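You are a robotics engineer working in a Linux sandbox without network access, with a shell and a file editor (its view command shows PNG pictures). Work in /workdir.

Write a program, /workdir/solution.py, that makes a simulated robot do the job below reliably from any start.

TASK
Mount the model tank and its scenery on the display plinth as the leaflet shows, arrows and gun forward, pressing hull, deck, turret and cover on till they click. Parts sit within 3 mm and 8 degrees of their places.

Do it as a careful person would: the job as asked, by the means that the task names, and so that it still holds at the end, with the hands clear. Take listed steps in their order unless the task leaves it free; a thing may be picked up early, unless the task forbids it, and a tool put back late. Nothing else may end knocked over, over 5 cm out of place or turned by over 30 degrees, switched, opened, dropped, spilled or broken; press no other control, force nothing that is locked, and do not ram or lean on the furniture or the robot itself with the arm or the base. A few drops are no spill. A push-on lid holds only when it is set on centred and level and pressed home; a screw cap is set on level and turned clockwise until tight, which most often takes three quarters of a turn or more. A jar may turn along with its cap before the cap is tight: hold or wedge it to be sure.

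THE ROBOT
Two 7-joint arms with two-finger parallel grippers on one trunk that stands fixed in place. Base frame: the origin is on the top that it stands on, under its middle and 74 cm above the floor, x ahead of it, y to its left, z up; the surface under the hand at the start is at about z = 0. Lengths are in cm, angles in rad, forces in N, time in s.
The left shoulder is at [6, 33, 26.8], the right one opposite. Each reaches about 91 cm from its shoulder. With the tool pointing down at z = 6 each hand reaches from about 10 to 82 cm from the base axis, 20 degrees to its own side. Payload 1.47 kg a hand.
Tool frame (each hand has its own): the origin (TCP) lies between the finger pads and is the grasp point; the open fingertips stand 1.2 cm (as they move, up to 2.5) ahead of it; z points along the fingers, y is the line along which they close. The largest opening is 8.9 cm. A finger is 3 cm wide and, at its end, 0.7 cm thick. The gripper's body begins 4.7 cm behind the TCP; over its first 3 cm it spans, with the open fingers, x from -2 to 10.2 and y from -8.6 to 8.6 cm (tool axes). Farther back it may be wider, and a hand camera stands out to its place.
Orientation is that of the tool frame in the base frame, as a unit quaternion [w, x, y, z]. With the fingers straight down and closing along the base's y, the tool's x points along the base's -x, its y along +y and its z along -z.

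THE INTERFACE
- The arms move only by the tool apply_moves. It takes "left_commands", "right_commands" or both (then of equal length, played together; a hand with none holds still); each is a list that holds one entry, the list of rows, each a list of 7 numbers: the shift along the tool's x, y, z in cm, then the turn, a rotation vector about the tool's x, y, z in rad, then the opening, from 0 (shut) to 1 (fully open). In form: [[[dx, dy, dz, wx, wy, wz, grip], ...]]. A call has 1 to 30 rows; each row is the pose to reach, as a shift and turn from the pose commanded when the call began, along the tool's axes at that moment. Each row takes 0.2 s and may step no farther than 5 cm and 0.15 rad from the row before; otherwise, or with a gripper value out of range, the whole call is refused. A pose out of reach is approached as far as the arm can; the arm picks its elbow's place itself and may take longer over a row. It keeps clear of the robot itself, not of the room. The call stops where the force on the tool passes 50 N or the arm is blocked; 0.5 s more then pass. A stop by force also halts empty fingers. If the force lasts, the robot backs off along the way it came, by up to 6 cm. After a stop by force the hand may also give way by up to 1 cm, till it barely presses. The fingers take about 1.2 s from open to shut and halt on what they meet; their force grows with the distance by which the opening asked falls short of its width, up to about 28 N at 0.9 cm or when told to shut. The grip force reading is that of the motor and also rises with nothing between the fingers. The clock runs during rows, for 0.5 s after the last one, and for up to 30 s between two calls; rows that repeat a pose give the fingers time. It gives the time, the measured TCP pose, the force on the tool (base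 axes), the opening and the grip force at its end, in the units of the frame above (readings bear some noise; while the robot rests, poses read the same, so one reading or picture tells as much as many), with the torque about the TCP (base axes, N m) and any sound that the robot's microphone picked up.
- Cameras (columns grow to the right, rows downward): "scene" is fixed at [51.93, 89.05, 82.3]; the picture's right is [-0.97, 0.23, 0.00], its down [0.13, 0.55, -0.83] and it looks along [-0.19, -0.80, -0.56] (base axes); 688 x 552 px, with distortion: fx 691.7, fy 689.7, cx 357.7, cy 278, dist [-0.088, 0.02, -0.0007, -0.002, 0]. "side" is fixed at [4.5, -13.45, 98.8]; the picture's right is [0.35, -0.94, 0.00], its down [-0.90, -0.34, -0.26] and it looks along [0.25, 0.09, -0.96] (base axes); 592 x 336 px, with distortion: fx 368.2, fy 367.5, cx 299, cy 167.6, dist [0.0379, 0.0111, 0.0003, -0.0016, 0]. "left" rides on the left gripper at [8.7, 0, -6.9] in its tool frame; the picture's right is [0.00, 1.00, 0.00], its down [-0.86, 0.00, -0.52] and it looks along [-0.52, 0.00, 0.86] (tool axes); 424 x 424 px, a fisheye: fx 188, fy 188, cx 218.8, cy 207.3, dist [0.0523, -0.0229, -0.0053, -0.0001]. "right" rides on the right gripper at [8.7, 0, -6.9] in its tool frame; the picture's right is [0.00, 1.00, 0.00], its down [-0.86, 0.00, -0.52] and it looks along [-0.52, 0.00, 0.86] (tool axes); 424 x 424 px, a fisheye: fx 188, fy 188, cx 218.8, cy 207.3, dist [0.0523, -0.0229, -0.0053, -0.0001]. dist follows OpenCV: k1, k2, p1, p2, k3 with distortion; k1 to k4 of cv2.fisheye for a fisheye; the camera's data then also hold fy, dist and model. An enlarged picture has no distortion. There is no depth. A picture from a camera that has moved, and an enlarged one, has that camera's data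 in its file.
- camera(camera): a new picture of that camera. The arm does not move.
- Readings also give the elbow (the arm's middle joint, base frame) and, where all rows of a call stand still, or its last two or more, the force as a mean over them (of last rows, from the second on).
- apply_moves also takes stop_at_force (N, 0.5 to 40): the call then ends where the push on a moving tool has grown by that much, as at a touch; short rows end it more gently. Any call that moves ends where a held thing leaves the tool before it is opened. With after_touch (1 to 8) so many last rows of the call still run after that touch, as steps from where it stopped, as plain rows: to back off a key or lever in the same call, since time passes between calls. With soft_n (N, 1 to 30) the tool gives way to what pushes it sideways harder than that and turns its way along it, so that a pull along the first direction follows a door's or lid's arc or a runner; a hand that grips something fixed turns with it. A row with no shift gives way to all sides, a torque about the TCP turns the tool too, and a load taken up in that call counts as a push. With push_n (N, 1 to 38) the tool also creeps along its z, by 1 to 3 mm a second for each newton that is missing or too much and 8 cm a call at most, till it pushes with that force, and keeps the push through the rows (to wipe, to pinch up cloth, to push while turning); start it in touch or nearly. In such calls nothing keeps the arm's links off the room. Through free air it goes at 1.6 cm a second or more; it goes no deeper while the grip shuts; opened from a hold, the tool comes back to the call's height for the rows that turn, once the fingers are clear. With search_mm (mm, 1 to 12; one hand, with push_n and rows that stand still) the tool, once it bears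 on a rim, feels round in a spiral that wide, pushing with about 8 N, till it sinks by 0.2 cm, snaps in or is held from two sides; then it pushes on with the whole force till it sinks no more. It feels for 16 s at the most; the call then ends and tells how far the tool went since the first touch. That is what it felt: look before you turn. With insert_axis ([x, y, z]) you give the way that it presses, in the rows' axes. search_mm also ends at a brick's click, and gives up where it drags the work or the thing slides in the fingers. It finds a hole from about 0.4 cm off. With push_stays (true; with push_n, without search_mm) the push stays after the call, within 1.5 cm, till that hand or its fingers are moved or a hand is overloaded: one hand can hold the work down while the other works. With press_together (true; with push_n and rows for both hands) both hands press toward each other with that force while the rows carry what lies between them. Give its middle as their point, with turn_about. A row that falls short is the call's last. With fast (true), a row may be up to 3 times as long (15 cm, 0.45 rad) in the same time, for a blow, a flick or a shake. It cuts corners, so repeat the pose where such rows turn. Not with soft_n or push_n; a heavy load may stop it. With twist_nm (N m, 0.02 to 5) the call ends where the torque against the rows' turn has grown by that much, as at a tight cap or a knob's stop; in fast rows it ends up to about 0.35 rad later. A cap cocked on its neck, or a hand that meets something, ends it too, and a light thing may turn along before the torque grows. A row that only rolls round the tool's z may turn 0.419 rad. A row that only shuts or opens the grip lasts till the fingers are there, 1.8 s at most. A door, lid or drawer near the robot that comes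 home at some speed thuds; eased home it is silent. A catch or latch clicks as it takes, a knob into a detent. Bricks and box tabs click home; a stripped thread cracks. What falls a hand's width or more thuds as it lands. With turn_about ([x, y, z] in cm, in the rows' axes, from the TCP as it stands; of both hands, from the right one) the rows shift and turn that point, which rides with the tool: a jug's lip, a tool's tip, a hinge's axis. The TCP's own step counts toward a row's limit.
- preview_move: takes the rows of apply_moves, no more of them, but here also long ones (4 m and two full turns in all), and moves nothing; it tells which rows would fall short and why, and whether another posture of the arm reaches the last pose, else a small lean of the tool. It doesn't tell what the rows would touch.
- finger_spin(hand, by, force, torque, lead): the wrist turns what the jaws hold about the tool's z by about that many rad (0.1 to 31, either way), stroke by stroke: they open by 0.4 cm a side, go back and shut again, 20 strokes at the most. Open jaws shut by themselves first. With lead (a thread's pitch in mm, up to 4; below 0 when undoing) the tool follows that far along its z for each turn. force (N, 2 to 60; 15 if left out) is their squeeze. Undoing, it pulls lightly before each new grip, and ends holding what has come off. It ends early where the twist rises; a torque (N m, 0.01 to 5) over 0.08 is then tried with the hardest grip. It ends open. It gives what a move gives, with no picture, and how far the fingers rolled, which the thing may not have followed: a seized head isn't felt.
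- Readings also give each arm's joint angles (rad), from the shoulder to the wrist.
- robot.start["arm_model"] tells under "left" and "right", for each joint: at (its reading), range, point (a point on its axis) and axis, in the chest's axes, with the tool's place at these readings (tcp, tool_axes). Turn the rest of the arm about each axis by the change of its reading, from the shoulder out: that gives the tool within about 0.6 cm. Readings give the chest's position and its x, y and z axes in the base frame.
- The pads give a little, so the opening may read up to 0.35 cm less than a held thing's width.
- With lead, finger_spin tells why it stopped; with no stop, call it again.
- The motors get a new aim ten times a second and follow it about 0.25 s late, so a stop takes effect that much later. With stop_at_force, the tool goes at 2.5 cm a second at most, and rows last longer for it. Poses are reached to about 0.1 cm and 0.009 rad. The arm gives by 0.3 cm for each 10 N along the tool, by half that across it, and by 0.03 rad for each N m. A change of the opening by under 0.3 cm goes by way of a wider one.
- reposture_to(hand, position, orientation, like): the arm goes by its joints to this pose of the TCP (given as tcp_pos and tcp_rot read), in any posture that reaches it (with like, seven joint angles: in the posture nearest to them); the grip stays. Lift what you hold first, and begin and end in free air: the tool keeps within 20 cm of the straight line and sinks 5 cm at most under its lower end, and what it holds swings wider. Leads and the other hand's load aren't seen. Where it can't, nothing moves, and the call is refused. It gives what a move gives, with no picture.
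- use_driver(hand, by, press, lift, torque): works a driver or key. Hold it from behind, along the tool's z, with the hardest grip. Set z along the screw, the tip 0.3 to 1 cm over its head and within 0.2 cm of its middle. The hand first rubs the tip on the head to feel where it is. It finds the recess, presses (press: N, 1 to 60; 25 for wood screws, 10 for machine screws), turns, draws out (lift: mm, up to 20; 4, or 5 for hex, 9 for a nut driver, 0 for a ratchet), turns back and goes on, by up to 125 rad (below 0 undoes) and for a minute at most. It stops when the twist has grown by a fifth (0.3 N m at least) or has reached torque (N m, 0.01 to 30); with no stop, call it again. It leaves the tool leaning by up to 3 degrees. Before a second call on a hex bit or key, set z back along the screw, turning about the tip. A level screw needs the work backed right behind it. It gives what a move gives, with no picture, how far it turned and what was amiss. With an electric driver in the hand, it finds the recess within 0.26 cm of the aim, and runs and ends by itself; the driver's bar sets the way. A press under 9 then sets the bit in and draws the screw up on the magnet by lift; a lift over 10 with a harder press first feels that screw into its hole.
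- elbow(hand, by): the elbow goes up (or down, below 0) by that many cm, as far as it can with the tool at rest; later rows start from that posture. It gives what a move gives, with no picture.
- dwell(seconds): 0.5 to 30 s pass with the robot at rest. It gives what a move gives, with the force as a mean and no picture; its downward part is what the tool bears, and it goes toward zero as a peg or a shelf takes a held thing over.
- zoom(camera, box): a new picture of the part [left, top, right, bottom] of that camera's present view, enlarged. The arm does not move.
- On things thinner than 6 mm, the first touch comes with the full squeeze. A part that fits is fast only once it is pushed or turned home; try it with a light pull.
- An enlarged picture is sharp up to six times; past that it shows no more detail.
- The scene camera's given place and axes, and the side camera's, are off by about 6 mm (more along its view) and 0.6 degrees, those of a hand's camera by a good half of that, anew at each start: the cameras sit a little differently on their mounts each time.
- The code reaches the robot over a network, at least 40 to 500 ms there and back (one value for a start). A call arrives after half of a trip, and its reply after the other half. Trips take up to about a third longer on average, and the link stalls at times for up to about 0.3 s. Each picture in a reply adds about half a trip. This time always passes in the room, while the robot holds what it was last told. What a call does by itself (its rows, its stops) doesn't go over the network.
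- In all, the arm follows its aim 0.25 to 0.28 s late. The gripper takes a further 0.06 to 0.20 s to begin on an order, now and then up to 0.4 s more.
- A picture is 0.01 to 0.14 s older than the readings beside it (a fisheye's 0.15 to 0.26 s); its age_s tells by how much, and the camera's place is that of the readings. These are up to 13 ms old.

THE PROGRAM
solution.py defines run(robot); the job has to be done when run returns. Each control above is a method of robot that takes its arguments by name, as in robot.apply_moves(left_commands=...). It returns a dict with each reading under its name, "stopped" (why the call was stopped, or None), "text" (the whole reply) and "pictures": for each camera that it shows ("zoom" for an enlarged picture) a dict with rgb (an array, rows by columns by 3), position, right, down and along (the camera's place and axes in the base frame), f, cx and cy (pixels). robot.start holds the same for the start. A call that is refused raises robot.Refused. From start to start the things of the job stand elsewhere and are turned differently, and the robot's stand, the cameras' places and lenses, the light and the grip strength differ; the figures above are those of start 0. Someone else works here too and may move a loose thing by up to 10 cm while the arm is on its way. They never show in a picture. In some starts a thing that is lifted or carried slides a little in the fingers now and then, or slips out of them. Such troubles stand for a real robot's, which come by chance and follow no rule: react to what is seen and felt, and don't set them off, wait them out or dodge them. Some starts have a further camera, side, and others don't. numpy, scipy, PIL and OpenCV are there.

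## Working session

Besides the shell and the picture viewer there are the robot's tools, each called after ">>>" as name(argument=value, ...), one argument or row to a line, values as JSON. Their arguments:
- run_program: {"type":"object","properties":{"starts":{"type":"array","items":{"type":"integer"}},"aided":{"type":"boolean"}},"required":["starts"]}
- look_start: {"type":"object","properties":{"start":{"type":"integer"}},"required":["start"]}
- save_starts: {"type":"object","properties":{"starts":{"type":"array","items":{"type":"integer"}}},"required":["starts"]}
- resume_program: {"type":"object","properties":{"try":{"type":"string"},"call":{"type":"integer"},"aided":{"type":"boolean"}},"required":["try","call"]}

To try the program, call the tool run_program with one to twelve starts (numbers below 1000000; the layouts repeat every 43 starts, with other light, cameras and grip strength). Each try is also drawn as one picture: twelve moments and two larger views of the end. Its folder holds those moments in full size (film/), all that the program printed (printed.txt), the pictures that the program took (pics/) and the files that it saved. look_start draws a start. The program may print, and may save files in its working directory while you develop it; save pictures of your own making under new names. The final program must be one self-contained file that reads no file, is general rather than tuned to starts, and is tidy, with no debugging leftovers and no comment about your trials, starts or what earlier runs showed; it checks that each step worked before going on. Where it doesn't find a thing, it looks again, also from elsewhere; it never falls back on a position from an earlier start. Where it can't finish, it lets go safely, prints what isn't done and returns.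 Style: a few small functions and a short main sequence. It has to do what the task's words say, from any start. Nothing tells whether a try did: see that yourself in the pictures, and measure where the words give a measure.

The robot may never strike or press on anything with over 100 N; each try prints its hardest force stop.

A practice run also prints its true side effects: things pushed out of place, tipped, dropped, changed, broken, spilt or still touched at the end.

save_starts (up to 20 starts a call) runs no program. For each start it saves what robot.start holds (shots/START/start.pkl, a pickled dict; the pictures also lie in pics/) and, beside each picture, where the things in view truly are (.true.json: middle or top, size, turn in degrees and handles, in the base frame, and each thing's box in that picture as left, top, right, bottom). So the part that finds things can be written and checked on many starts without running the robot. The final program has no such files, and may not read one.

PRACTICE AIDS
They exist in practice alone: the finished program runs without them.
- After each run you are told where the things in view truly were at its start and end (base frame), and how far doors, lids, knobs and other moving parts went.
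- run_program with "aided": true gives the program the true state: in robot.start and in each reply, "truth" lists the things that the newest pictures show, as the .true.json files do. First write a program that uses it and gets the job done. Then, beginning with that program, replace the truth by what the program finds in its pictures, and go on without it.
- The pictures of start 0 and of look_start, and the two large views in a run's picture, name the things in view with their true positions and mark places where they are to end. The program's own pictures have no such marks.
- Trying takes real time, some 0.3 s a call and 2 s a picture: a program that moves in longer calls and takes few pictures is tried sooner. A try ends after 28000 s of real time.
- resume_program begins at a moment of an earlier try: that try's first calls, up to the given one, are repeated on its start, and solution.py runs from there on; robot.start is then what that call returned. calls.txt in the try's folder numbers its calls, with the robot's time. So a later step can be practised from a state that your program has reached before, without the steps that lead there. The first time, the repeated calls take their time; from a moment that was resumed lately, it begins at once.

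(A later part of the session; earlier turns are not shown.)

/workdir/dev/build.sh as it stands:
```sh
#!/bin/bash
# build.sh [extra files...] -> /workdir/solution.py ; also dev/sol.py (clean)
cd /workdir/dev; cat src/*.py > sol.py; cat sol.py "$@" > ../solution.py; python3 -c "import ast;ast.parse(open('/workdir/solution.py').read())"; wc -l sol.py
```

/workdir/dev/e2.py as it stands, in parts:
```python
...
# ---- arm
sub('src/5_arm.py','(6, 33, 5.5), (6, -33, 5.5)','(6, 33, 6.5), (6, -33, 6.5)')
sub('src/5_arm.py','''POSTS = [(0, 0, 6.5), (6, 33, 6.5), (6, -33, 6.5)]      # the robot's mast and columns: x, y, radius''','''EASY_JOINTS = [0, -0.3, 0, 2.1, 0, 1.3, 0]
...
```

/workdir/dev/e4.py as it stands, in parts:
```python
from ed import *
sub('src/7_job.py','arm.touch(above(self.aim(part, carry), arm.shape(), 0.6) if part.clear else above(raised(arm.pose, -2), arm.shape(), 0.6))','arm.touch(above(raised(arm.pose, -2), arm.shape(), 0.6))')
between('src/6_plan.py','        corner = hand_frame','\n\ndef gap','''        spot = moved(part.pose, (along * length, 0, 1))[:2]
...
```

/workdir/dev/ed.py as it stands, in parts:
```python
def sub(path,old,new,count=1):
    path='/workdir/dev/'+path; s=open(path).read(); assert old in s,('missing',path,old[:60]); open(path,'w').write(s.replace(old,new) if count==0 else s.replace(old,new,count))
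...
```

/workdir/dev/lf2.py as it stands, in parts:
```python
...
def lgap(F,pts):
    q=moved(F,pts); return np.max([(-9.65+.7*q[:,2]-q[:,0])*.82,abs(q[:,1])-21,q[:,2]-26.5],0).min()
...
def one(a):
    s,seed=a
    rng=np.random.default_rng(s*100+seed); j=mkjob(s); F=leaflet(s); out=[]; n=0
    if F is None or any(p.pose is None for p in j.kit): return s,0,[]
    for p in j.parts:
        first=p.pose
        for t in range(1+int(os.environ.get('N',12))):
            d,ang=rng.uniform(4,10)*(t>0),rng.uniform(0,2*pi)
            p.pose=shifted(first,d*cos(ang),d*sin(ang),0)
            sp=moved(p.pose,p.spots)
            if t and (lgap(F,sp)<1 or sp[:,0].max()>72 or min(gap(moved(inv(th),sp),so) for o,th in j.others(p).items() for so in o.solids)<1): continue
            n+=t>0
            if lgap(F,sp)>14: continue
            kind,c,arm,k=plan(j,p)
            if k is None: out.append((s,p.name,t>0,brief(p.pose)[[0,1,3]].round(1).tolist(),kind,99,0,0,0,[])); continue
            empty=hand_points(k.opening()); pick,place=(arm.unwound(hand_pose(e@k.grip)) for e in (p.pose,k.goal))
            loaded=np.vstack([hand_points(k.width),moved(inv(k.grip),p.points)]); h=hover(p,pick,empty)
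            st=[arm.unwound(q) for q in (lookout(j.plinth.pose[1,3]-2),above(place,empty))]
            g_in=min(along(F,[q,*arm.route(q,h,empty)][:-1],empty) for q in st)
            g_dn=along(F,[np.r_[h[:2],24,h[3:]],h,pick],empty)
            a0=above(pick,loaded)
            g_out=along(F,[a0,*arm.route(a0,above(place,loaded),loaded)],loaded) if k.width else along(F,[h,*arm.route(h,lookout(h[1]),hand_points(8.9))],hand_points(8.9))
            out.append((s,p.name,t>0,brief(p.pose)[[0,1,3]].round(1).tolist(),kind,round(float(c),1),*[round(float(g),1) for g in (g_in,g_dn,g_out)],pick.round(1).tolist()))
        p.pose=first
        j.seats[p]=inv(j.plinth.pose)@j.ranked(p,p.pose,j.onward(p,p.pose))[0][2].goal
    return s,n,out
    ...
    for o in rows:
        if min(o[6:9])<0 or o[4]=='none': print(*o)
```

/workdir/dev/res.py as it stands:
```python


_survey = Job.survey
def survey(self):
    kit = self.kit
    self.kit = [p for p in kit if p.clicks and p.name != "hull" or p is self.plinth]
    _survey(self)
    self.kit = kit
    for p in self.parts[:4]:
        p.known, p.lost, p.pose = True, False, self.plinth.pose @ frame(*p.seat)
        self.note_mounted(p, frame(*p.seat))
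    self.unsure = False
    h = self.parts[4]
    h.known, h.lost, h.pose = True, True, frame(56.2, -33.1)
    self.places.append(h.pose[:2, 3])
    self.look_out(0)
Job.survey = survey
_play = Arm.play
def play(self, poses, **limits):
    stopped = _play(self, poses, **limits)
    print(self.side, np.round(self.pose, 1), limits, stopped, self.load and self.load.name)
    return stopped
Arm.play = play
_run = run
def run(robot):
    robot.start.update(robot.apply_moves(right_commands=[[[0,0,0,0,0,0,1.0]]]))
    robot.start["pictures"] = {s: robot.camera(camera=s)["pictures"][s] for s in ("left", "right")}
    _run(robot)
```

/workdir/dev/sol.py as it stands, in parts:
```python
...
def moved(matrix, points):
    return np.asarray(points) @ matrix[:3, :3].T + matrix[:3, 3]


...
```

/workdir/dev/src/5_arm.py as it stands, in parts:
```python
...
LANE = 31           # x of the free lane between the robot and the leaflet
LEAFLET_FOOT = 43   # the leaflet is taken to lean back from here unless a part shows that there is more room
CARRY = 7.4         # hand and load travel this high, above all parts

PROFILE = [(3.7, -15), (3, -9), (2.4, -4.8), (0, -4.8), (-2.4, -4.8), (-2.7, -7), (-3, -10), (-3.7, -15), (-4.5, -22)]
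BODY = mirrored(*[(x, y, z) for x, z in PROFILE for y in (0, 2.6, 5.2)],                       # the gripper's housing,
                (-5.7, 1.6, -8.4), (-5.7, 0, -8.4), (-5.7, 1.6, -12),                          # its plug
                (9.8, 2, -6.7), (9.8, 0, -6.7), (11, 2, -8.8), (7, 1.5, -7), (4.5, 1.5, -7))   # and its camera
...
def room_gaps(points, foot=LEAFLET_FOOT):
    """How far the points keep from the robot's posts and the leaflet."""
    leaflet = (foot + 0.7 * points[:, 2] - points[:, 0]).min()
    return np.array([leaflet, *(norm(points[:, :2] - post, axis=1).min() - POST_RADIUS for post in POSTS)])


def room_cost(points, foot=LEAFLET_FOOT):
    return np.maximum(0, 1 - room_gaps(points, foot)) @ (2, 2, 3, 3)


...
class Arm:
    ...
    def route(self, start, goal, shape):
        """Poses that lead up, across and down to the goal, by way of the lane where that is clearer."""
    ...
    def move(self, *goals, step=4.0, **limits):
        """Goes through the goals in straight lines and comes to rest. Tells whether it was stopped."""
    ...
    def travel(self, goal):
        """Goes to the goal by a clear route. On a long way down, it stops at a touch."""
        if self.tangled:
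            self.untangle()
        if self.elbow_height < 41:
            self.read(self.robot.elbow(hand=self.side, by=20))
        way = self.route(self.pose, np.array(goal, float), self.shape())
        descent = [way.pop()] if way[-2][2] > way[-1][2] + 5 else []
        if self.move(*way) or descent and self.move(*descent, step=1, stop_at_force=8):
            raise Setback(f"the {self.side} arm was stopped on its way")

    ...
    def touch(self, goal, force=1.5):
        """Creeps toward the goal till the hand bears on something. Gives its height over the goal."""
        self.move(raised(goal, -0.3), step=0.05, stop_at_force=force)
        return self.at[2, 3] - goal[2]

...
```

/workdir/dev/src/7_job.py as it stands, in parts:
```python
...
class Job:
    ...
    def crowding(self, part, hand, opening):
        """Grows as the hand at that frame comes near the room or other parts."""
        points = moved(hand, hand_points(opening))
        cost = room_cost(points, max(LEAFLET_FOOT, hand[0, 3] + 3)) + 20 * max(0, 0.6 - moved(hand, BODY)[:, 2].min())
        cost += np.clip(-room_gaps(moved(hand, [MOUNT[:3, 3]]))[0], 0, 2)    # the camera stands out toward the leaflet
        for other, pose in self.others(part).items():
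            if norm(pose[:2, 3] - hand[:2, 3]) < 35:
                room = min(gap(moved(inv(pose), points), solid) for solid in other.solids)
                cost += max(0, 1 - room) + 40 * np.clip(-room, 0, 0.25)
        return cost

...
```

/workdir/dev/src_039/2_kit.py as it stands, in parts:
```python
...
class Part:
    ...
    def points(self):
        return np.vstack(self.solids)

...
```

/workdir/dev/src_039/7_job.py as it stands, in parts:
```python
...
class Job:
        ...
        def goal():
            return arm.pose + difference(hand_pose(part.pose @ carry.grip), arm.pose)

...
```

```bash
cd /workdir; sed -n 14,80p runs/065_start1042/printed.txt | cut -c1-110
```

```text
right [27.  21.3 27.   1.6  0. ] {} False None
right [27.  -8.7 27.   1.6  0. ] {} False None
right [27.  -2.7 27.   1.6  0. ] {} False None
right [27.   2.5 27.   1.6  0. ] {} False None
right [27.  15.5 27.   1.6  0. ] {} False None
right [ 27.  -39.7  27.    1.6   0. ] {} False None
right [ 27.  -47.9  27.    1.6   0. ] {} False None
right [ 27.  -23.9  27.    1.6   0. ] {} False None
right [31.5  2.2 24.   3.3  0. ] {} False None
right [31.5  2.2 10.   3.3  0. ] {'stop_at_force': 8} False None
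right [22.5 -3.6 14.   1.8  0. ] {} False None
right [38.2 -0.3 14.   1.8  0. ] {} False None
right [28.9  1.1 10.   1.   0. ] {} False None
right [24.1  9.1 14.   0.2  0. ] {} False None
right [28.8  3.7 10.  -1.3 -0. ] {} False None
right [ 62.5 -31.1  10.   -0.1   0.2] {} True None
Setback: the right arm was stopped on its way.
right [ 62.5 -31.1  10.   -0.1   0.2] {} False None
right [ 27.  -31.7  27.    1.6   0. ] {} False None
right [ 27.  -27.6  27.    1.6   0. ] {} False None
right [ 27.  -42.6  27.    1.6   0. ] {} False None
right [27.  -8.8 27.   1.6  0. ] {} False None
right [ 64.3 -31.8  23.7  -0.1   0. ] {} False None
right [ 64.6 -31.9  23.5  -0.1   0.1] {'stop_at_force': 8} True None
Setback: the right arm was stopped on its way.
right [ 64.6 -31.9  23.5  -0.1   0.1] {} False None
right [ 27.  -46.7  27.    1.6   0. ] {} False None
right [ 27.  -31.7  27.    1.6   0. ] {} False None
right [ 27.  -18.7  27.    1.6   0. ] {} False None
right [27.  -8.8 27.   1.6  0. ] {} False None
right [ 64.8 -32.1  24.2  -0.1   0.4] {} False None
right [ 64.9 -31.9  10.9  -0.1   0.4] {'stop_at_force': 8} True None
Setback: the right arm was stopped on its way.
right [ 64.9 -31.9  10.9  -0.1   0.4] {} False None
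right [ 27.  -39.7  27.    1.6   0. ] {} False None
right [ 27.  -48.6  27.    1.6   0. ] {} False None
right [ 27.  -24.6  27.    1.6   0. ] {} False None
right [27.  -8.8 27.   1.6  0. ] {} False None
right [ 64.9 -32.   24.   -0.1   0.2] {} False None
right [ 64.9 -32.    9.8  -0.1   0.2] {'stop_at_force': 8} False None
right [ 65.  -32.1   9.8  -0.1   0.2] {} False None
right [ 65.  -32.1   3.7  -0.1   0.2] {'stop_at_force': 4} False None
right [ 64.9 -32.    3.2  -0.1   0.2] {'stop_at_force': 3} False None
right [ 64.9 -32.    4.   -0.1   0.2] {'stop_at_force': 8} False None
right [ 64.9 -32.   10.7  -0.1   0.2] {} False hull
right [28.7  2.  10.7  3.   0.2] {} False hull
right [28.7  2.  10.7  3.   0.2] {} False hull
right [28.7  2.  10.7  3.   0.2] {} False hull
right [28.7  2.   6.3  3.   0.2] {'stop_at_force': 3} False hull
right [28.7  2.   5.4  3.   0.2] {'stop_at_force': 1.5} False None
right [28.7  2.   5.1  3.   0.2] {'stop_at_force': 3} True None
right [28.7  2.   9.8  3.   0.2] {} False None
right [ 40.2 -18.8   9.6   2.7   0. ] {} False None
right [ 40.  -19.2   9.6   2.7   0. ] {} False None
right [ 40.  -19.2   3.4   2.7   0. ] {'stop_at_force': 4} False None
right [ 40.  -19.2   2.9   2.7   0. ] {'stop_at_force': 3} False None
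right [ 40.  -19.2   3.7   2.7   0. ] {'stop_at_force': 8} False None
right [ 40.  -19.2  10.3   2.7   0. ] {} False deck
right [28.7  2.  10.3 -0.2  0. ] {} False deck
right [28.8  1.9 10.3 -0.2  0. ] {} False deck
right [28.8  1.9  7.3 -0.2  0. ] {'stop_at_force': 3} False deck
right [28.8  1.9  6.4 -0.2  0. ] {'stop_at_force': 1.5} False None
right [28.8  1.9  6.2 -0.2  0. ] {'stop_at_force': 3} True None
right [28.8  1.9  9.6 -0.2  0. ] {} False None
right [ 43.2 -31.    9.7  -1.2   0. ] {} False None
right [ 43.  -31.3   9.7  -1.2   0. ] {} False None
right [ 43.  -31.3   3.4  -1.2   0. ] {'stop_at_force': 4} False None
```

View /workdir/runs/065_start1042/film.png

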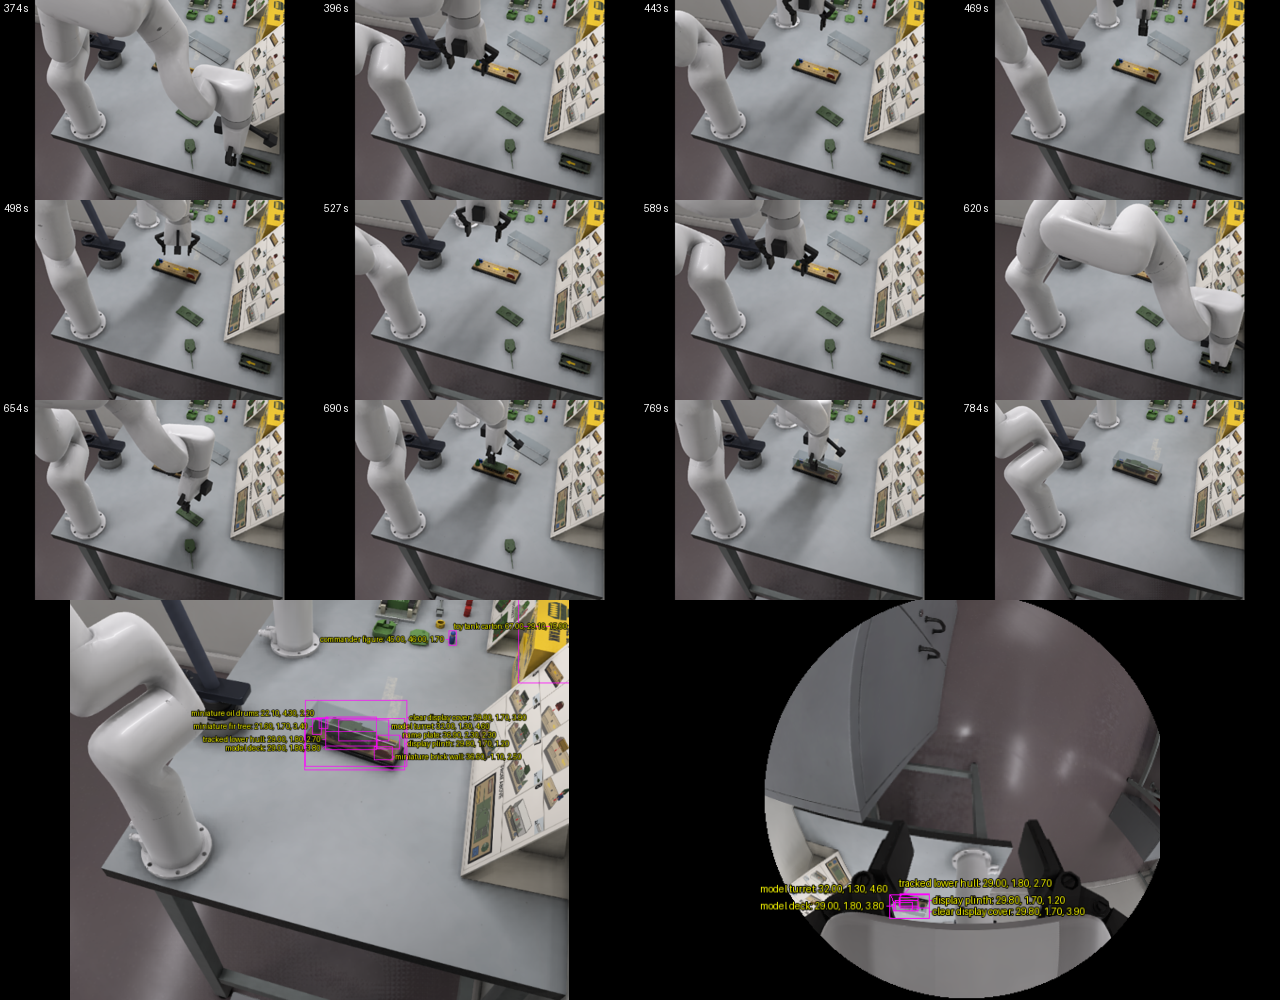

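```bash
cd /workdir/dev; cat > e1.py <<'E'
from ed import *
sub('src/5_arm.py','''LEAFLET_FOOT = 43   # the leaflet is taken to lean back from here unless a part shows that there is more room
''','''LEAFLET_FOOT = 43   # the leaflet is taken to lean back from here unless a part shows that there is more room
FARTHEST_FOOT = 56  # the table has no room for it farther out, so a part beyond lies beside it
''')
sub('src/7_job.py','''        cost = room_cost(points, max(LEAFLET_FOOT, hand[0, 3] + 3)) + 20 * max(0, 0.6 - moved(hand, BODY)[:, 2].min())
''','''        cost = room_cost(points, np.clip(hand[0, 3] + 3, LEAFLET_FOOT, FARTHEST_FOOT))
        cost += 20 * max(0, 0.6 - moved(hand, BODY)[:, 2].min())
''')
sub('lf2.py',"if lgap(F,sp)>14: continue","if lgap(F,sp)>14 and sp[:,0].max()<52: continue")
sub('lf2.py',"or o[4]=='none'","or o[4]!='direct' and o[3][0]>50 or o[3][0]>55")
E
python3 e1.py; ./build.sh res.py;  OMP_NUM_THREADS=1 python3 lf2.py /tmp/lf_c.pkl
```

```text
1299 sol.py
layouts 43 moves 3135 near 1916 {'direct': 1889, 'shift': 11, 'drag': 14, 'none': 2}
3 wall True [47.7, -31.1, 9.0] direct 7.5 1.7 -0.7 2.2 [47.7, -31.1, 3.2, 0.2, 0.0]
10 hull False [56.3, -33.1, -7.0] direct 9.0 2.6 0.9 3.3 [56.3, -33.1, 3.2, -0.1, 0.2]
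10 hull True [57.2, -38.3, -7.0] drag 18.9 6.9 5.5 6.9 [53.3, -38.5, 4.5, -2.4, 0.2]
10 hull True [60.5, -34.3, -7.0] drag 25.6 3.3 2.1 3.3 [56.6, -34.6, 4.5, -2.4, 0.2]
10 hull True [62.5, -31.1, -7.0] drag 34.0 0.9 -0.7 -1.6 [58.6, -30.1, 4.5, 2.4, 0.2]
14 deck True [57.0, -44.3, -173.0] drag 17.8 6.3 4.4 6.3 [53.1, -45.4, 3.7, -2.4, 0.2]
14 deck True [60.8, -42.8, -173.0] drag 27.4 4.1 1.8 4.1 [56.9, -43.8, 3.7, -2.4, 0.2]
14 deck True [56.1, -49.6, -173.0] direct 8.9 6.4 6.3 6.9 [56.1, -49.6, 2.9, -3.0, 0.0]
14 deck True [58.3, -46.1, -173.0] drag 19.3 6.3 5.0 6.3 [54.4, -47.2, 3.7, -2.4, 0.2]
15 wall True [58.2, -71.5, -58.0] drag 20.2 6.4 6.0 6.4 [56.9, -71.2, 5.0, -2.4, 0.2]
15 wall True [62.6, -70.0, -58.0] none 99 0 0 0 []
15 wall True [56.5, -69.3, -58.0] drag 14.8 5.7 5.2 5.7 [55.8, -70.0, 5.0, -2.4, 0.2]
17 deck True [57.0, -56.0, 37.0] drag 18.1 6.7 4.4 6.7 [53.7, -58.7, 3.7, -2.4, 0.2]
20 turret True [57.4, -34.7, 168.0] drag 22.1 3.0 1.3 3.0 [55.2, -35.0, 4.2, -2.4, 0.2]
22 tree True [57.1, 18.3, 171.0] drag 20.8 2.7 1.5 0.5 [56.4, 17.6, 6.9, -2.4, 0.2]
32 turret True [59.5, -42.6, 146.0] drag 30.9 5.4 4.8 5.4 [57.6, -42.5, 4.2, -2.4, 0.2]
32 turret True [62.4, -39.6, 146.0] none 99 0 0 0 []
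32 turret True [59.4, -42.2, 146.0] drag 30.4 4.9 4.4 4.9 [57.5, -42.0, 4.2, -2.4, 0.2]
```

>>> resume_program(
  try="061_start1042",
  call=182,
)

```text
start 1042: the program ran to its end; ended at 780 s after 242 calls; force stops 0; side effects: none; picture: runs/066_start1042/film.png
truly, at the start (base frame, cm): display plinth middle [29.1, 2.0, 1.2], turned 171.0 degrees; miniature brick wall middle [31.3, -10.8, 1.2], turned -102.0 degrees; name plate middle [29.5, -19.5, 1.0], turned 154.0 degrees; miniature fir tree middle [27.2, -25.7, 2.1], turned -160.0 degrees; miniature oil drums middle [42.6, -9.3, 0.9], turned -54.0 degrees; tracked lower hull middle [56.2, -33.1, 0.9], turned -7.0 degrees; model deck middle [39.9, -19.1, 0.5], turned -25.0 degrees; model turret middle [43.9, -34.0, 0.7], turned 109.0 degrees; clear display cover middle [39.8, 18.6, 2.9], turned 151.0 degrees; toy tank carton middle [67.0, 29.1, 15.0], turned -92.0 degrees; display case leaflet middle [63.0, -5.1, 13.3], turned -89.0 degrees; toy tank carton middle [67.0, 29.5, 5.0], turned -89.0 degrees; commander figure middle [45.0, 46.0, 1.7], turned -90.0 degrees; turret roof middle [36.6, 45.1, 0.8], turned -84.0 degrees; toy turret middle [27.0, 45.1, 1.0], turned -95.0 degrees
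truly, at the end (base frame, cm): display plinth middle [29.4, 1.9, 1.2], turned 171.0 degrees; miniature brick wall middle [36.2, -0.9, 2.5], turned 171.0 degrees; name plate middle [36.5, 2.5, 2.3], turned 171.0 degrees; miniature fir tree middle [21.2, 1.9, 3.4], turned -117.0 degrees; miniature oil drums middle [21.7, 4.5, 2.2], turned -9.0 degrees; tracked lower hull middle [64.7, -32.0, 0.9], turned -6.0 degrees; model deck middle [39.9, -19.1, 0.5], turned -25.0 degrees; model turret middle [43.9, -34.0, 0.7], turned 109.0 degrees; clear display cover middle [39.8, 18.6, 2.9], turned 151.0 degrees; toy tank carton middle [67.0, 29.1, 15.0], turned -92.0 degrees; commander figure middle [45.0, 46.0, 1.7], turned -90.0 degrees
ne
right [ 27.  -27.2  27.    1.6   0. ] {} False None
right [ 27.  -42.2  27.    1.6   0. ] {} False None
right [27.  -8.4 27.   1.6  0. ] {} False None
Setback: no arm can take the hull from where it lies.
right [27.  -8.4 27.   1.6  0. ] {} False None
right [27.  -8.4 27.   1.6  0. ] {} False None
right [ 27.  -46.7  27.    1.6   0. ] {} False None
right [ 27.  -31.2  27.    1.6   0. ] {} False None
right [ 27.  -18.2  27.    1.6   0. ] {} False None
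right [27.  -8.4 27.   1.6  0. ] {} False None
Setback: no arm can take the hull from where it lies.
right [27.  -8.4 27.   1.6  0. ] {} False None
right [27.  -8.4 27.   1.6  0. ] {} False None
right [ 27.  -39.7  27.    1.6   0. ] {} False None
right [ 27.  -48.   27.    1.6   0. ] {} False None
right [ 27.  -24.   27.    1.6   0. ] {} False None
right [27.  -8.4 27.   1.6  0. ] {} False None
Setback: no arm can take the hull from where it lies.
right [27.  -8.4 27.   1.6  0. ] {} False None
right [27.  -8.4 27.   1.6  0. ] {} False None
right [ 27.  -31.7  27.    1.6   0. ] {} False None
right [ 27.  -27.2  27.    1.6   0. ] {} False None
right [ 27.  -42.2  27.3   1.6  -0. ] {} False None
right [27.1 -8.3 26.6  1.6 -0. ] {} False None
Setback: no arm can take the hull from where it lies.
right [27.1 -8.3 26.6  1.6 -0. ] {} False None
right [27.1 -8.3 26.6  1.6 -0. ] {} False None
right [ 27.  -46.7  27.    1.6   0. ] {} False None
right [ 27.  -31.1  27.    1.6   0. ] {} False None
right [ 27.  -18.1  27.    1.6   0. ] {} False None
right [27.  -8.4 27.   1.6  0. ] {} False None
Setback: no arm can take the hull from where it lies.
right [27.  -8.4 27.   1.6  0. ] {} False None
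right [27.  -8.4 27.   1.6  0. ] {} False None
right [ 27.  -39.7  27.    1.6   0. ] {} False None
right [ 27.  -48.   27.    1.6   0. ] {} False None
right [ 27.  -24.   27.    1.6   0. ] {} False None
right [27.  -8.4 27.   1.6  0. ] {} False None
Setback: no arm can take the hull from where it lies.
right [27.  -8.4 27.   1.6  0. ] {} False None
right [27.  -8.4 27.   1.6  0. ] {} False None
right [ 27.  -31.7  27.    1.6   0. ] {} False None
right [ 27.  -27.2  27.    1.6   0. ] {} False None
right [ 27.  -42.2  27.    1.6   0. ] {} False None
right [27.  -8.4 27.   1.6  0. ] {} False None
Setback: no arm can take the hull from where it lies.
right [27.  -8.4 27.   1.6  0. ] {} False None
right [27.  -8.4 27.   1.6  0. ] {} False None
right [ 14.  -70.   30.   -1.4   0. ] {} False None
Not mounted: hull, deck, turret, cover.
```

```bash
cd /workdir/dev; cat > e1.py <<'E'
from ed import *
sub('src/5_arm.py','''FARTHEST_FOOT = 56  # the table has no room for it farther out, so a part beyond lies beside it
''','''FAR_EDGE = 73       # x of the table's edge, where a wall may rise
''')
sub('src/7_job.py','''        cost = room_cost(points, np.clip(hand[0, 3] + 3, LEAFLET_FOOT, FARTHEST_FOOT))
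        cost += 20 * max(0, 0.6 - moved(hand, BODY)[:, 2].min())
''','''        cost = room_cost(points, max(LEAFLET_FOOT, hand[0, 3] + 3)) + 20 * max(0, 0.6 - moved(hand, BODY)[:, 2].min())
''')
sub('src/5_arm.py','''    """How far the points keep from the robot's posts and the leaflet."""
    leaflet = (foot + 0.7 * points[:, 2] - points[:, 0]).min()
    return np.array([leaflet, *''','''    """How far the points keep from the leaflet or the wall ahead, and from each of the robot's posts."""
    ahead = (np.minimum(foot + 0.7 * points[:, 2], FAR_EDGE) - points[:, 0]).min()
    return np.array([ahead, *''')
sub('src/5_arm.py','''        """Goes to the goal by a clear route. On a long way down, it stops at a touch."""''','''        """Goes to the goal by a clear route. On a long way down, or in beside the leaflet, it stops at a touch."""''')
sub('src/5_arm.py','''        descent = [way.pop()] if way[-2][2] > way[-1][2] + 5 else []
        if self.move(*way) or descent and self.move(*descent, step=1, stop_at_force=8):
''','''        free = len(way) - (2 if goal[0] > LEAFLET_FOOT + 12 else int(way[-2][2] > goal[2] + 5))
        if self.move(*way[:free]) or way[free:] and self.move(*way[free:], step=1, stop_at_force=8):
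''')
E
python3 e1.py; ./build.sh res.py; diff -r src src_059;  OMP_NUM_THREADS=1 python3 lf2.py /tmp/lf_c.pkl
```

```text
1298 sol.py
diff -r src/4_search.py src_059/4_search.py
111,114c111,112
<     """The likeliest places of the part in the strip of the table under a lookout, out to well past where it was."""
<     middle = 28, view.eye[1] - 3
<     reach = max(22 if part.clear else 32, part.pose[0, 3] + 11 - middle[0] if part.known else 0)
<     return matches([view], part, all_ways(part, middle, turns=48), (reach, 17))
---
>     """The likeliest places of the part in the strip of the table under a lookout."""
>     return matches([view], part, all_ways(part, (28, view.eye[1] - 3), turns=48), (22 if part.clear else 32, 17))
diff -r src/5_arm.py src_059/5_arm.py
10d9
< FAR_EDGE = 73       # x of the table's edge, where a wall may rise
37,39c36,38
<     """How far the points keep from the leaflet or the wall ahead, and from each of the robot's posts."""
<     ahead = (np.minimum(foot + 0.7 * points[:, 2], FAR_EDGE) - points[:, 0]).min()
<     return np.array([ahead, *(norm(points[:, :2] - post, axis=1).min() - POST_RADIUS for post in POSTS)])
---
>     """How far the points keep from the robot's posts and the leaflet."""
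>     leaflet = (foot + 0.7 * points[:, 2] - points[:, 0]).min()
>     return np.array([leaflet, *(norm(points[:, :2] - post, axis=1).min() - POST_RADIUS for post in POSTS)])
139,140c138,139
<             cramped = max(room_cost(moved(hand_frame(pose), shape)) for pose in poses[1:-1])   # all ways share the ends
<             return max(map(self.strain, poses)) + 3 * cramped + 0.02 * norm(np.diff(poses[:, :2], axis=0), axis=1).sum()
---
>             worst = max(self.strain(pose) + 3 * room_cost(moved(hand_frame(pose), shape)) for pose in poses)
>             return worst + 0.02 * norm(np.diff(poses[:, :2], axis=0), axis=1).sum()
205c204
<         """Goes to the goal by a clear route. On a long way down, or in beside the leaflet, it stops at a touch."""
---
>         """Goes to the goal by a clear route. On a long way down, it stops at a touch."""
211,212c210,211
<         free = len(way) - (2 if goal[0] > LEAFLET_FOOT + 12 else int(way[-2][2] > goal[2] + 5))
<         if self.move(*way[:free]) or way[free:] and self.move(*way[free:], step=1, stop_at_force=8):
---
>         descent = [way.pop()] if way[-2][2] > way[-1][2] + 5 else []
>         if self.move(*way) or descent and self.move(*descent, step=1, stop_at_force=8):
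layouts 43 moves 3135 near 1916 {'direct': 1904, 'shift': 11, 'drag': 1, 'none': 0}
3 wall True [47.7, -31.1, 9.0] direct 7.5 1.7 -0.7 2.2 [47.7, -31.1, 3.2, 0.2, 0.0]
10 hull False [56.3, -33.1, -7.0] direct 3.8 2.6 0.9 3.3 [56.3, -33.1, 3.2, -0.1, 0.2]
10 hull True [57.2, -38.3, -7.0] direct 3.8 4.7 4.3 5.2 [57.2, -38.3, 3.2, -0.1, 0.2]
10 hull True [60.5, -34.3, -7.0] direct 3.8 1.2 0.4 1.8 [60.5, -34.3, 3.2, -0.1, 0.2]
10 hull True [62.5, -31.1, -7.0] direct 3.8 -0.4 -2.6 0.1 [62.5, -31.1, 3.2, -0.1, 0.2]
14 deck True [57.0, -44.3, -173.0] direct 4.1 4.0 2.9 4.8 [57.0, -44.3, 3.1, 0.1, 0.2]
14 deck True [60.8, -42.8, -173.0] direct 4.1 1.7 -0.2 2.5 [60.8, -42.8, 3.1, 0.1, 0.2]
14 deck True [56.1, -49.6, -173.0] direct 3.8 6.4 6.3 6.9 [56.1, -49.6, 2.9, -3.0, 0.0]
14 deck True [58.3, -46.1, -173.0] direct 4.1 5.1 3.0 5.8 [58.3, -46.1, 3.1, 0.1, 0.2]
15 wall True [58.2, -71.5, -58.0] direct 3.1 7.9 7.7 8.3 [58.2, -71.5, 3.2, -1.0, 0.0]
15 wall True [62.6, -70.0, -58.0] direct 4.1 5.0 3.6 5.0 [62.6, -70.0, 3.5, -1.0, 0.2]
15 wall True [56.5, -69.3, -58.0] direct 2.9 6.3 5.6 6.3 [56.5, -69.3, 3.2, -1.0, 0.0]
17 deck True [57.0, -56.0, 37.0] direct 2.7 4.2 3.0 3.5 [57.0, -56.0, 2.9, -2.5, 0.0]
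20 turret True [57.4, -34.7, 168.0] direct 4.3 1.9 -0.4 2.5 [57.4, -34.7, 3.2, -0.2, 0.2]
22 tree True [57.1, 18.3, 171.0] direct 2.9 2.0 -0.5 2.8 [57.1, 18.3, 3.2, -2.5, 0.0]
32 turret True [59.5, -42.6, 146.0] direct 4.3 5.0 5.0 5.6 [59.5, -42.6, 2.9, -0.6, 0.0]
32 turret True [62.4, -39.6, 146.0] direct 4.4 2.0 2.0 2.5 [62.4, -39.6, 2.9, -0.6, 0.0]
32 turret True [59.4, -42.2, 146.0] direct 4.3 4.6 4.6 5.1 [59.4, -42.2, 2.9, -0.6, 0.0]
```

>>> resume_program(
  try="061_start1042",
  call=182,
)

```text
start 1042: the program ran to its end; ended at 863 s after 237 calls; force stops 0; side effects: none; picture: runs/067_start1042/film.png
truly, at the start (base frame, cm): display plinth middle [29.1, 2.0, 1.2], turned 171.0 degrees; miniature brick wall middle [31.3, -10.8, 1.2], turned -102.0 degrees; name plate middle [29.5, -19.5, 1.0], turned 154.0 degrees; miniature fir tree middle [27.2, -25.7, 2.1], turned -160.0 degrees; miniature oil drums middle [42.6, -9.3, 0.9], turned -54.0 degrees; tracked lower hull middle [56.2, -33.1, 0.9], turned -7.0 degrees; model deck middle [39.9, -19.1, 0.5], turned -25.0 degrees; model turret middle [43.9, -34.0, 0.7], turned 109.0 degrees; clear display cover middle [39.8, 18.6, 2.9], turned 151.0 degrees; toy tank carton middle [67.0, 29.1, 15.0], turned -92.0 degrees; display case leaflet middle [63.0, -5.1, 13.3], turned -89.0 degrees; toy tank carton middle [67.0, 29.5, 5.0], turned -89.0 degrees; commander figure middle [45.0, 46.0, 1.7], turned -90.0 degrees; turret roof middle [36.6, 45.1, 0.8], turned -84.0 degrees; toy turret middle [27.0, 45.1, 1.0], turned -95.0 degrees
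truly, at the end (base frame, cm): display plinth middle [28.9, -2.4, 1.2], turned 170.0 degrees; miniature brick wall middle [35.7, -5.3, 2.5], turned 170.0 degrees; name plate middle [36.0, -1.8, 2.3], turned 170.0 degrees; miniature fir tree middle [20.7, -2.3, 3.4], turned -117.0 degrees; miniature oil drums middle [21.2, 0.2, 2.2], turned -10.0 degrees; tracked lower hull middle [28.1, -2.3, 2.7], turned 170.0 degrees; model deck middle [28.1, -2.3, 3.8], turned 170.0 degrees; model turret middle [31.1, -2.8, 4.6], turned 170.0 degrees; clear display cover middle [28.9, -2.4, 3.9], turned -10.0 degrees; toy tank carton middle [67.0, 29.1, 15.0], turned -92.0 degrees; commander figure middle [45.0, 46.0, 1.7], turned -90.0 degrees
 4} False None
right [ 43.  -31.4   2.9  -1.2   0. ] {'stop_at_force': 3} False None
right [ 43.  -31.4   3.7  -1.2   0. ] {'stop_at_force': 8} False None
right [ 43.  -31.4  10.2  -1.2   0. ] {} False turret
right [29.1  2.1 10.2 -0.2  0. ] {} False turret
right [29.1  2.2 10.2 -0.2  0. ] {} False turret
right [29.1  2.2  8.  -0.2  0. ] {'stop_at_force': 3} False turret
right [29.1  2.2  7.4 -0.2  0. ] {'stop_at_force': 1.5} True None
right [29.1  2.2  7.1 -0.2  0. ] {'stop_at_force': 3} True None
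right [29.1  2.2  9.6 -0.2  0. ] {} False None
right [40.2 19.   9.1 -0.5  0. ] {} False None
right [39.8 18.7  9.1 -0.5  0. ] {} False None
right [39.8 18.7  5.6 -0.5  0. ] {'stop_at_force': 4} False None
right [39.7 18.6  5.1 -0.5  0. ] {'stop_at_force': 3} False None
right [39.7 18.6  5.9 -0.5  0. ] {'stop_at_force': 8} False None
right [39.7 18.6 12.5 -0.5  0. ] {} False cover
right [29.6  2.1 12.5 -0.2  0. ] {} False cover
Setback: the plinth did not show at the expected place.
right [29.6  2.1 12.5 -0.2  0. ] {} False cover
right [39.7 18.7 12.5 -0.5  0. ] {} False cover
right [39.7 18.7  7.6 -0.5  0. ] {'stop_at_force': 3} True cover
right [39.7 18.7  9.3 -0.5  0. ] {} False None
right [27.   4.3 27.   1.6  0. ] {} False None
right [27.   4.7 27.   1.6  0. ] {} False None
right [ 27.  -19.3  27.    1.6   0. ] {} False None
right [27.  12.3 27.   1.6  0. ] {} False None
right [27.   7.8 27.   1.6  0. ] {} False None
right [27.  21.3 27.   1.6  0. ] {} False None
right [ 27.  -13.3  27.    1.6   0. ] {} False None
right [40.  18.5 24.   2.6  0. ] {} False None
right [40.  18.5  9.1  2.6  0. ] {'stop_at_force': 8} False None
right [40.1 18.4  9.1  2.6  0. ] {} False None
right [40.1 18.4  5.6  2.6  0. ] {'stop_at_force': 4} False None
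right [39.8 18.7  5.1  2.6  0. ] {'stop_at_force': 3} False None
right [39.8 18.7  5.9  2.6  0. ] {'stop_at_force': 8} False None
right [39.8 18.7 12.6  2.6  0. ] {} False cover
right [29.  -2.5 12.6 -0.2  0. ] {} False cover
right [29.  -2.5 12.6 -0.2  0. ] {} False cover
right [29.  -2.5  7.9 -0.2  0. ] {'stop_at_force': 3} False cover
right [29.  -2.5  6.8 -0.2  0. ] {'stop_at_force': 1.5} True None
right [29.  -2.5  6.3 -0.2  0. ] {'stop_at_force': 3} True None
right [29.  -2.4  6.2 -0.2 -0. ] {'push_n': 1.5, 'insert_axis': [0.00040605490466982374, -0.0012304673090485713, 0.9999991605344555]} False None
right [29.  -2.4  9.2 -0.2 -0. ] {} False None
right [ 13.7 -70.1  30.   -1.4  -0. ] {} False None
All parts are mounted.
```

```bash
cd /workdir; grep -n -B2 Setback runs/067_start1042/printed.txt | cut -c1-110; cd dev; ./build.sh; md5sum ../solution.py; cp -r src src_068
```

```text
29-right [ 48.1 -31.4  10.   -0.3   0.3] {} False None
30-right [ 63.2 -31.4  10.   -0.1   0.4] {'stop_at_force': 8} True None
31:Setback: the right arm was stopped on its way.
--
39-right [ 64.8 -32.1  10.   -0.1   0.6] {} False None
40-right [ 64.8 -32.   10.1  -0.1   0.6] {'stop_at_force': 4} True None
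41:Setback: the fingers met something on their way down to the hull.
--
93-right [39.7 18.6 12.5 -0.5  0. ] {} False cover
94-right [29.6  2.1 12.5 -0.2  0. ] {} False cover
95:Setback: the plinth did not show at the expected place.
1298 sol.py
210b90965740ff2b43ab7f388d38fadb  ../solution.py
```

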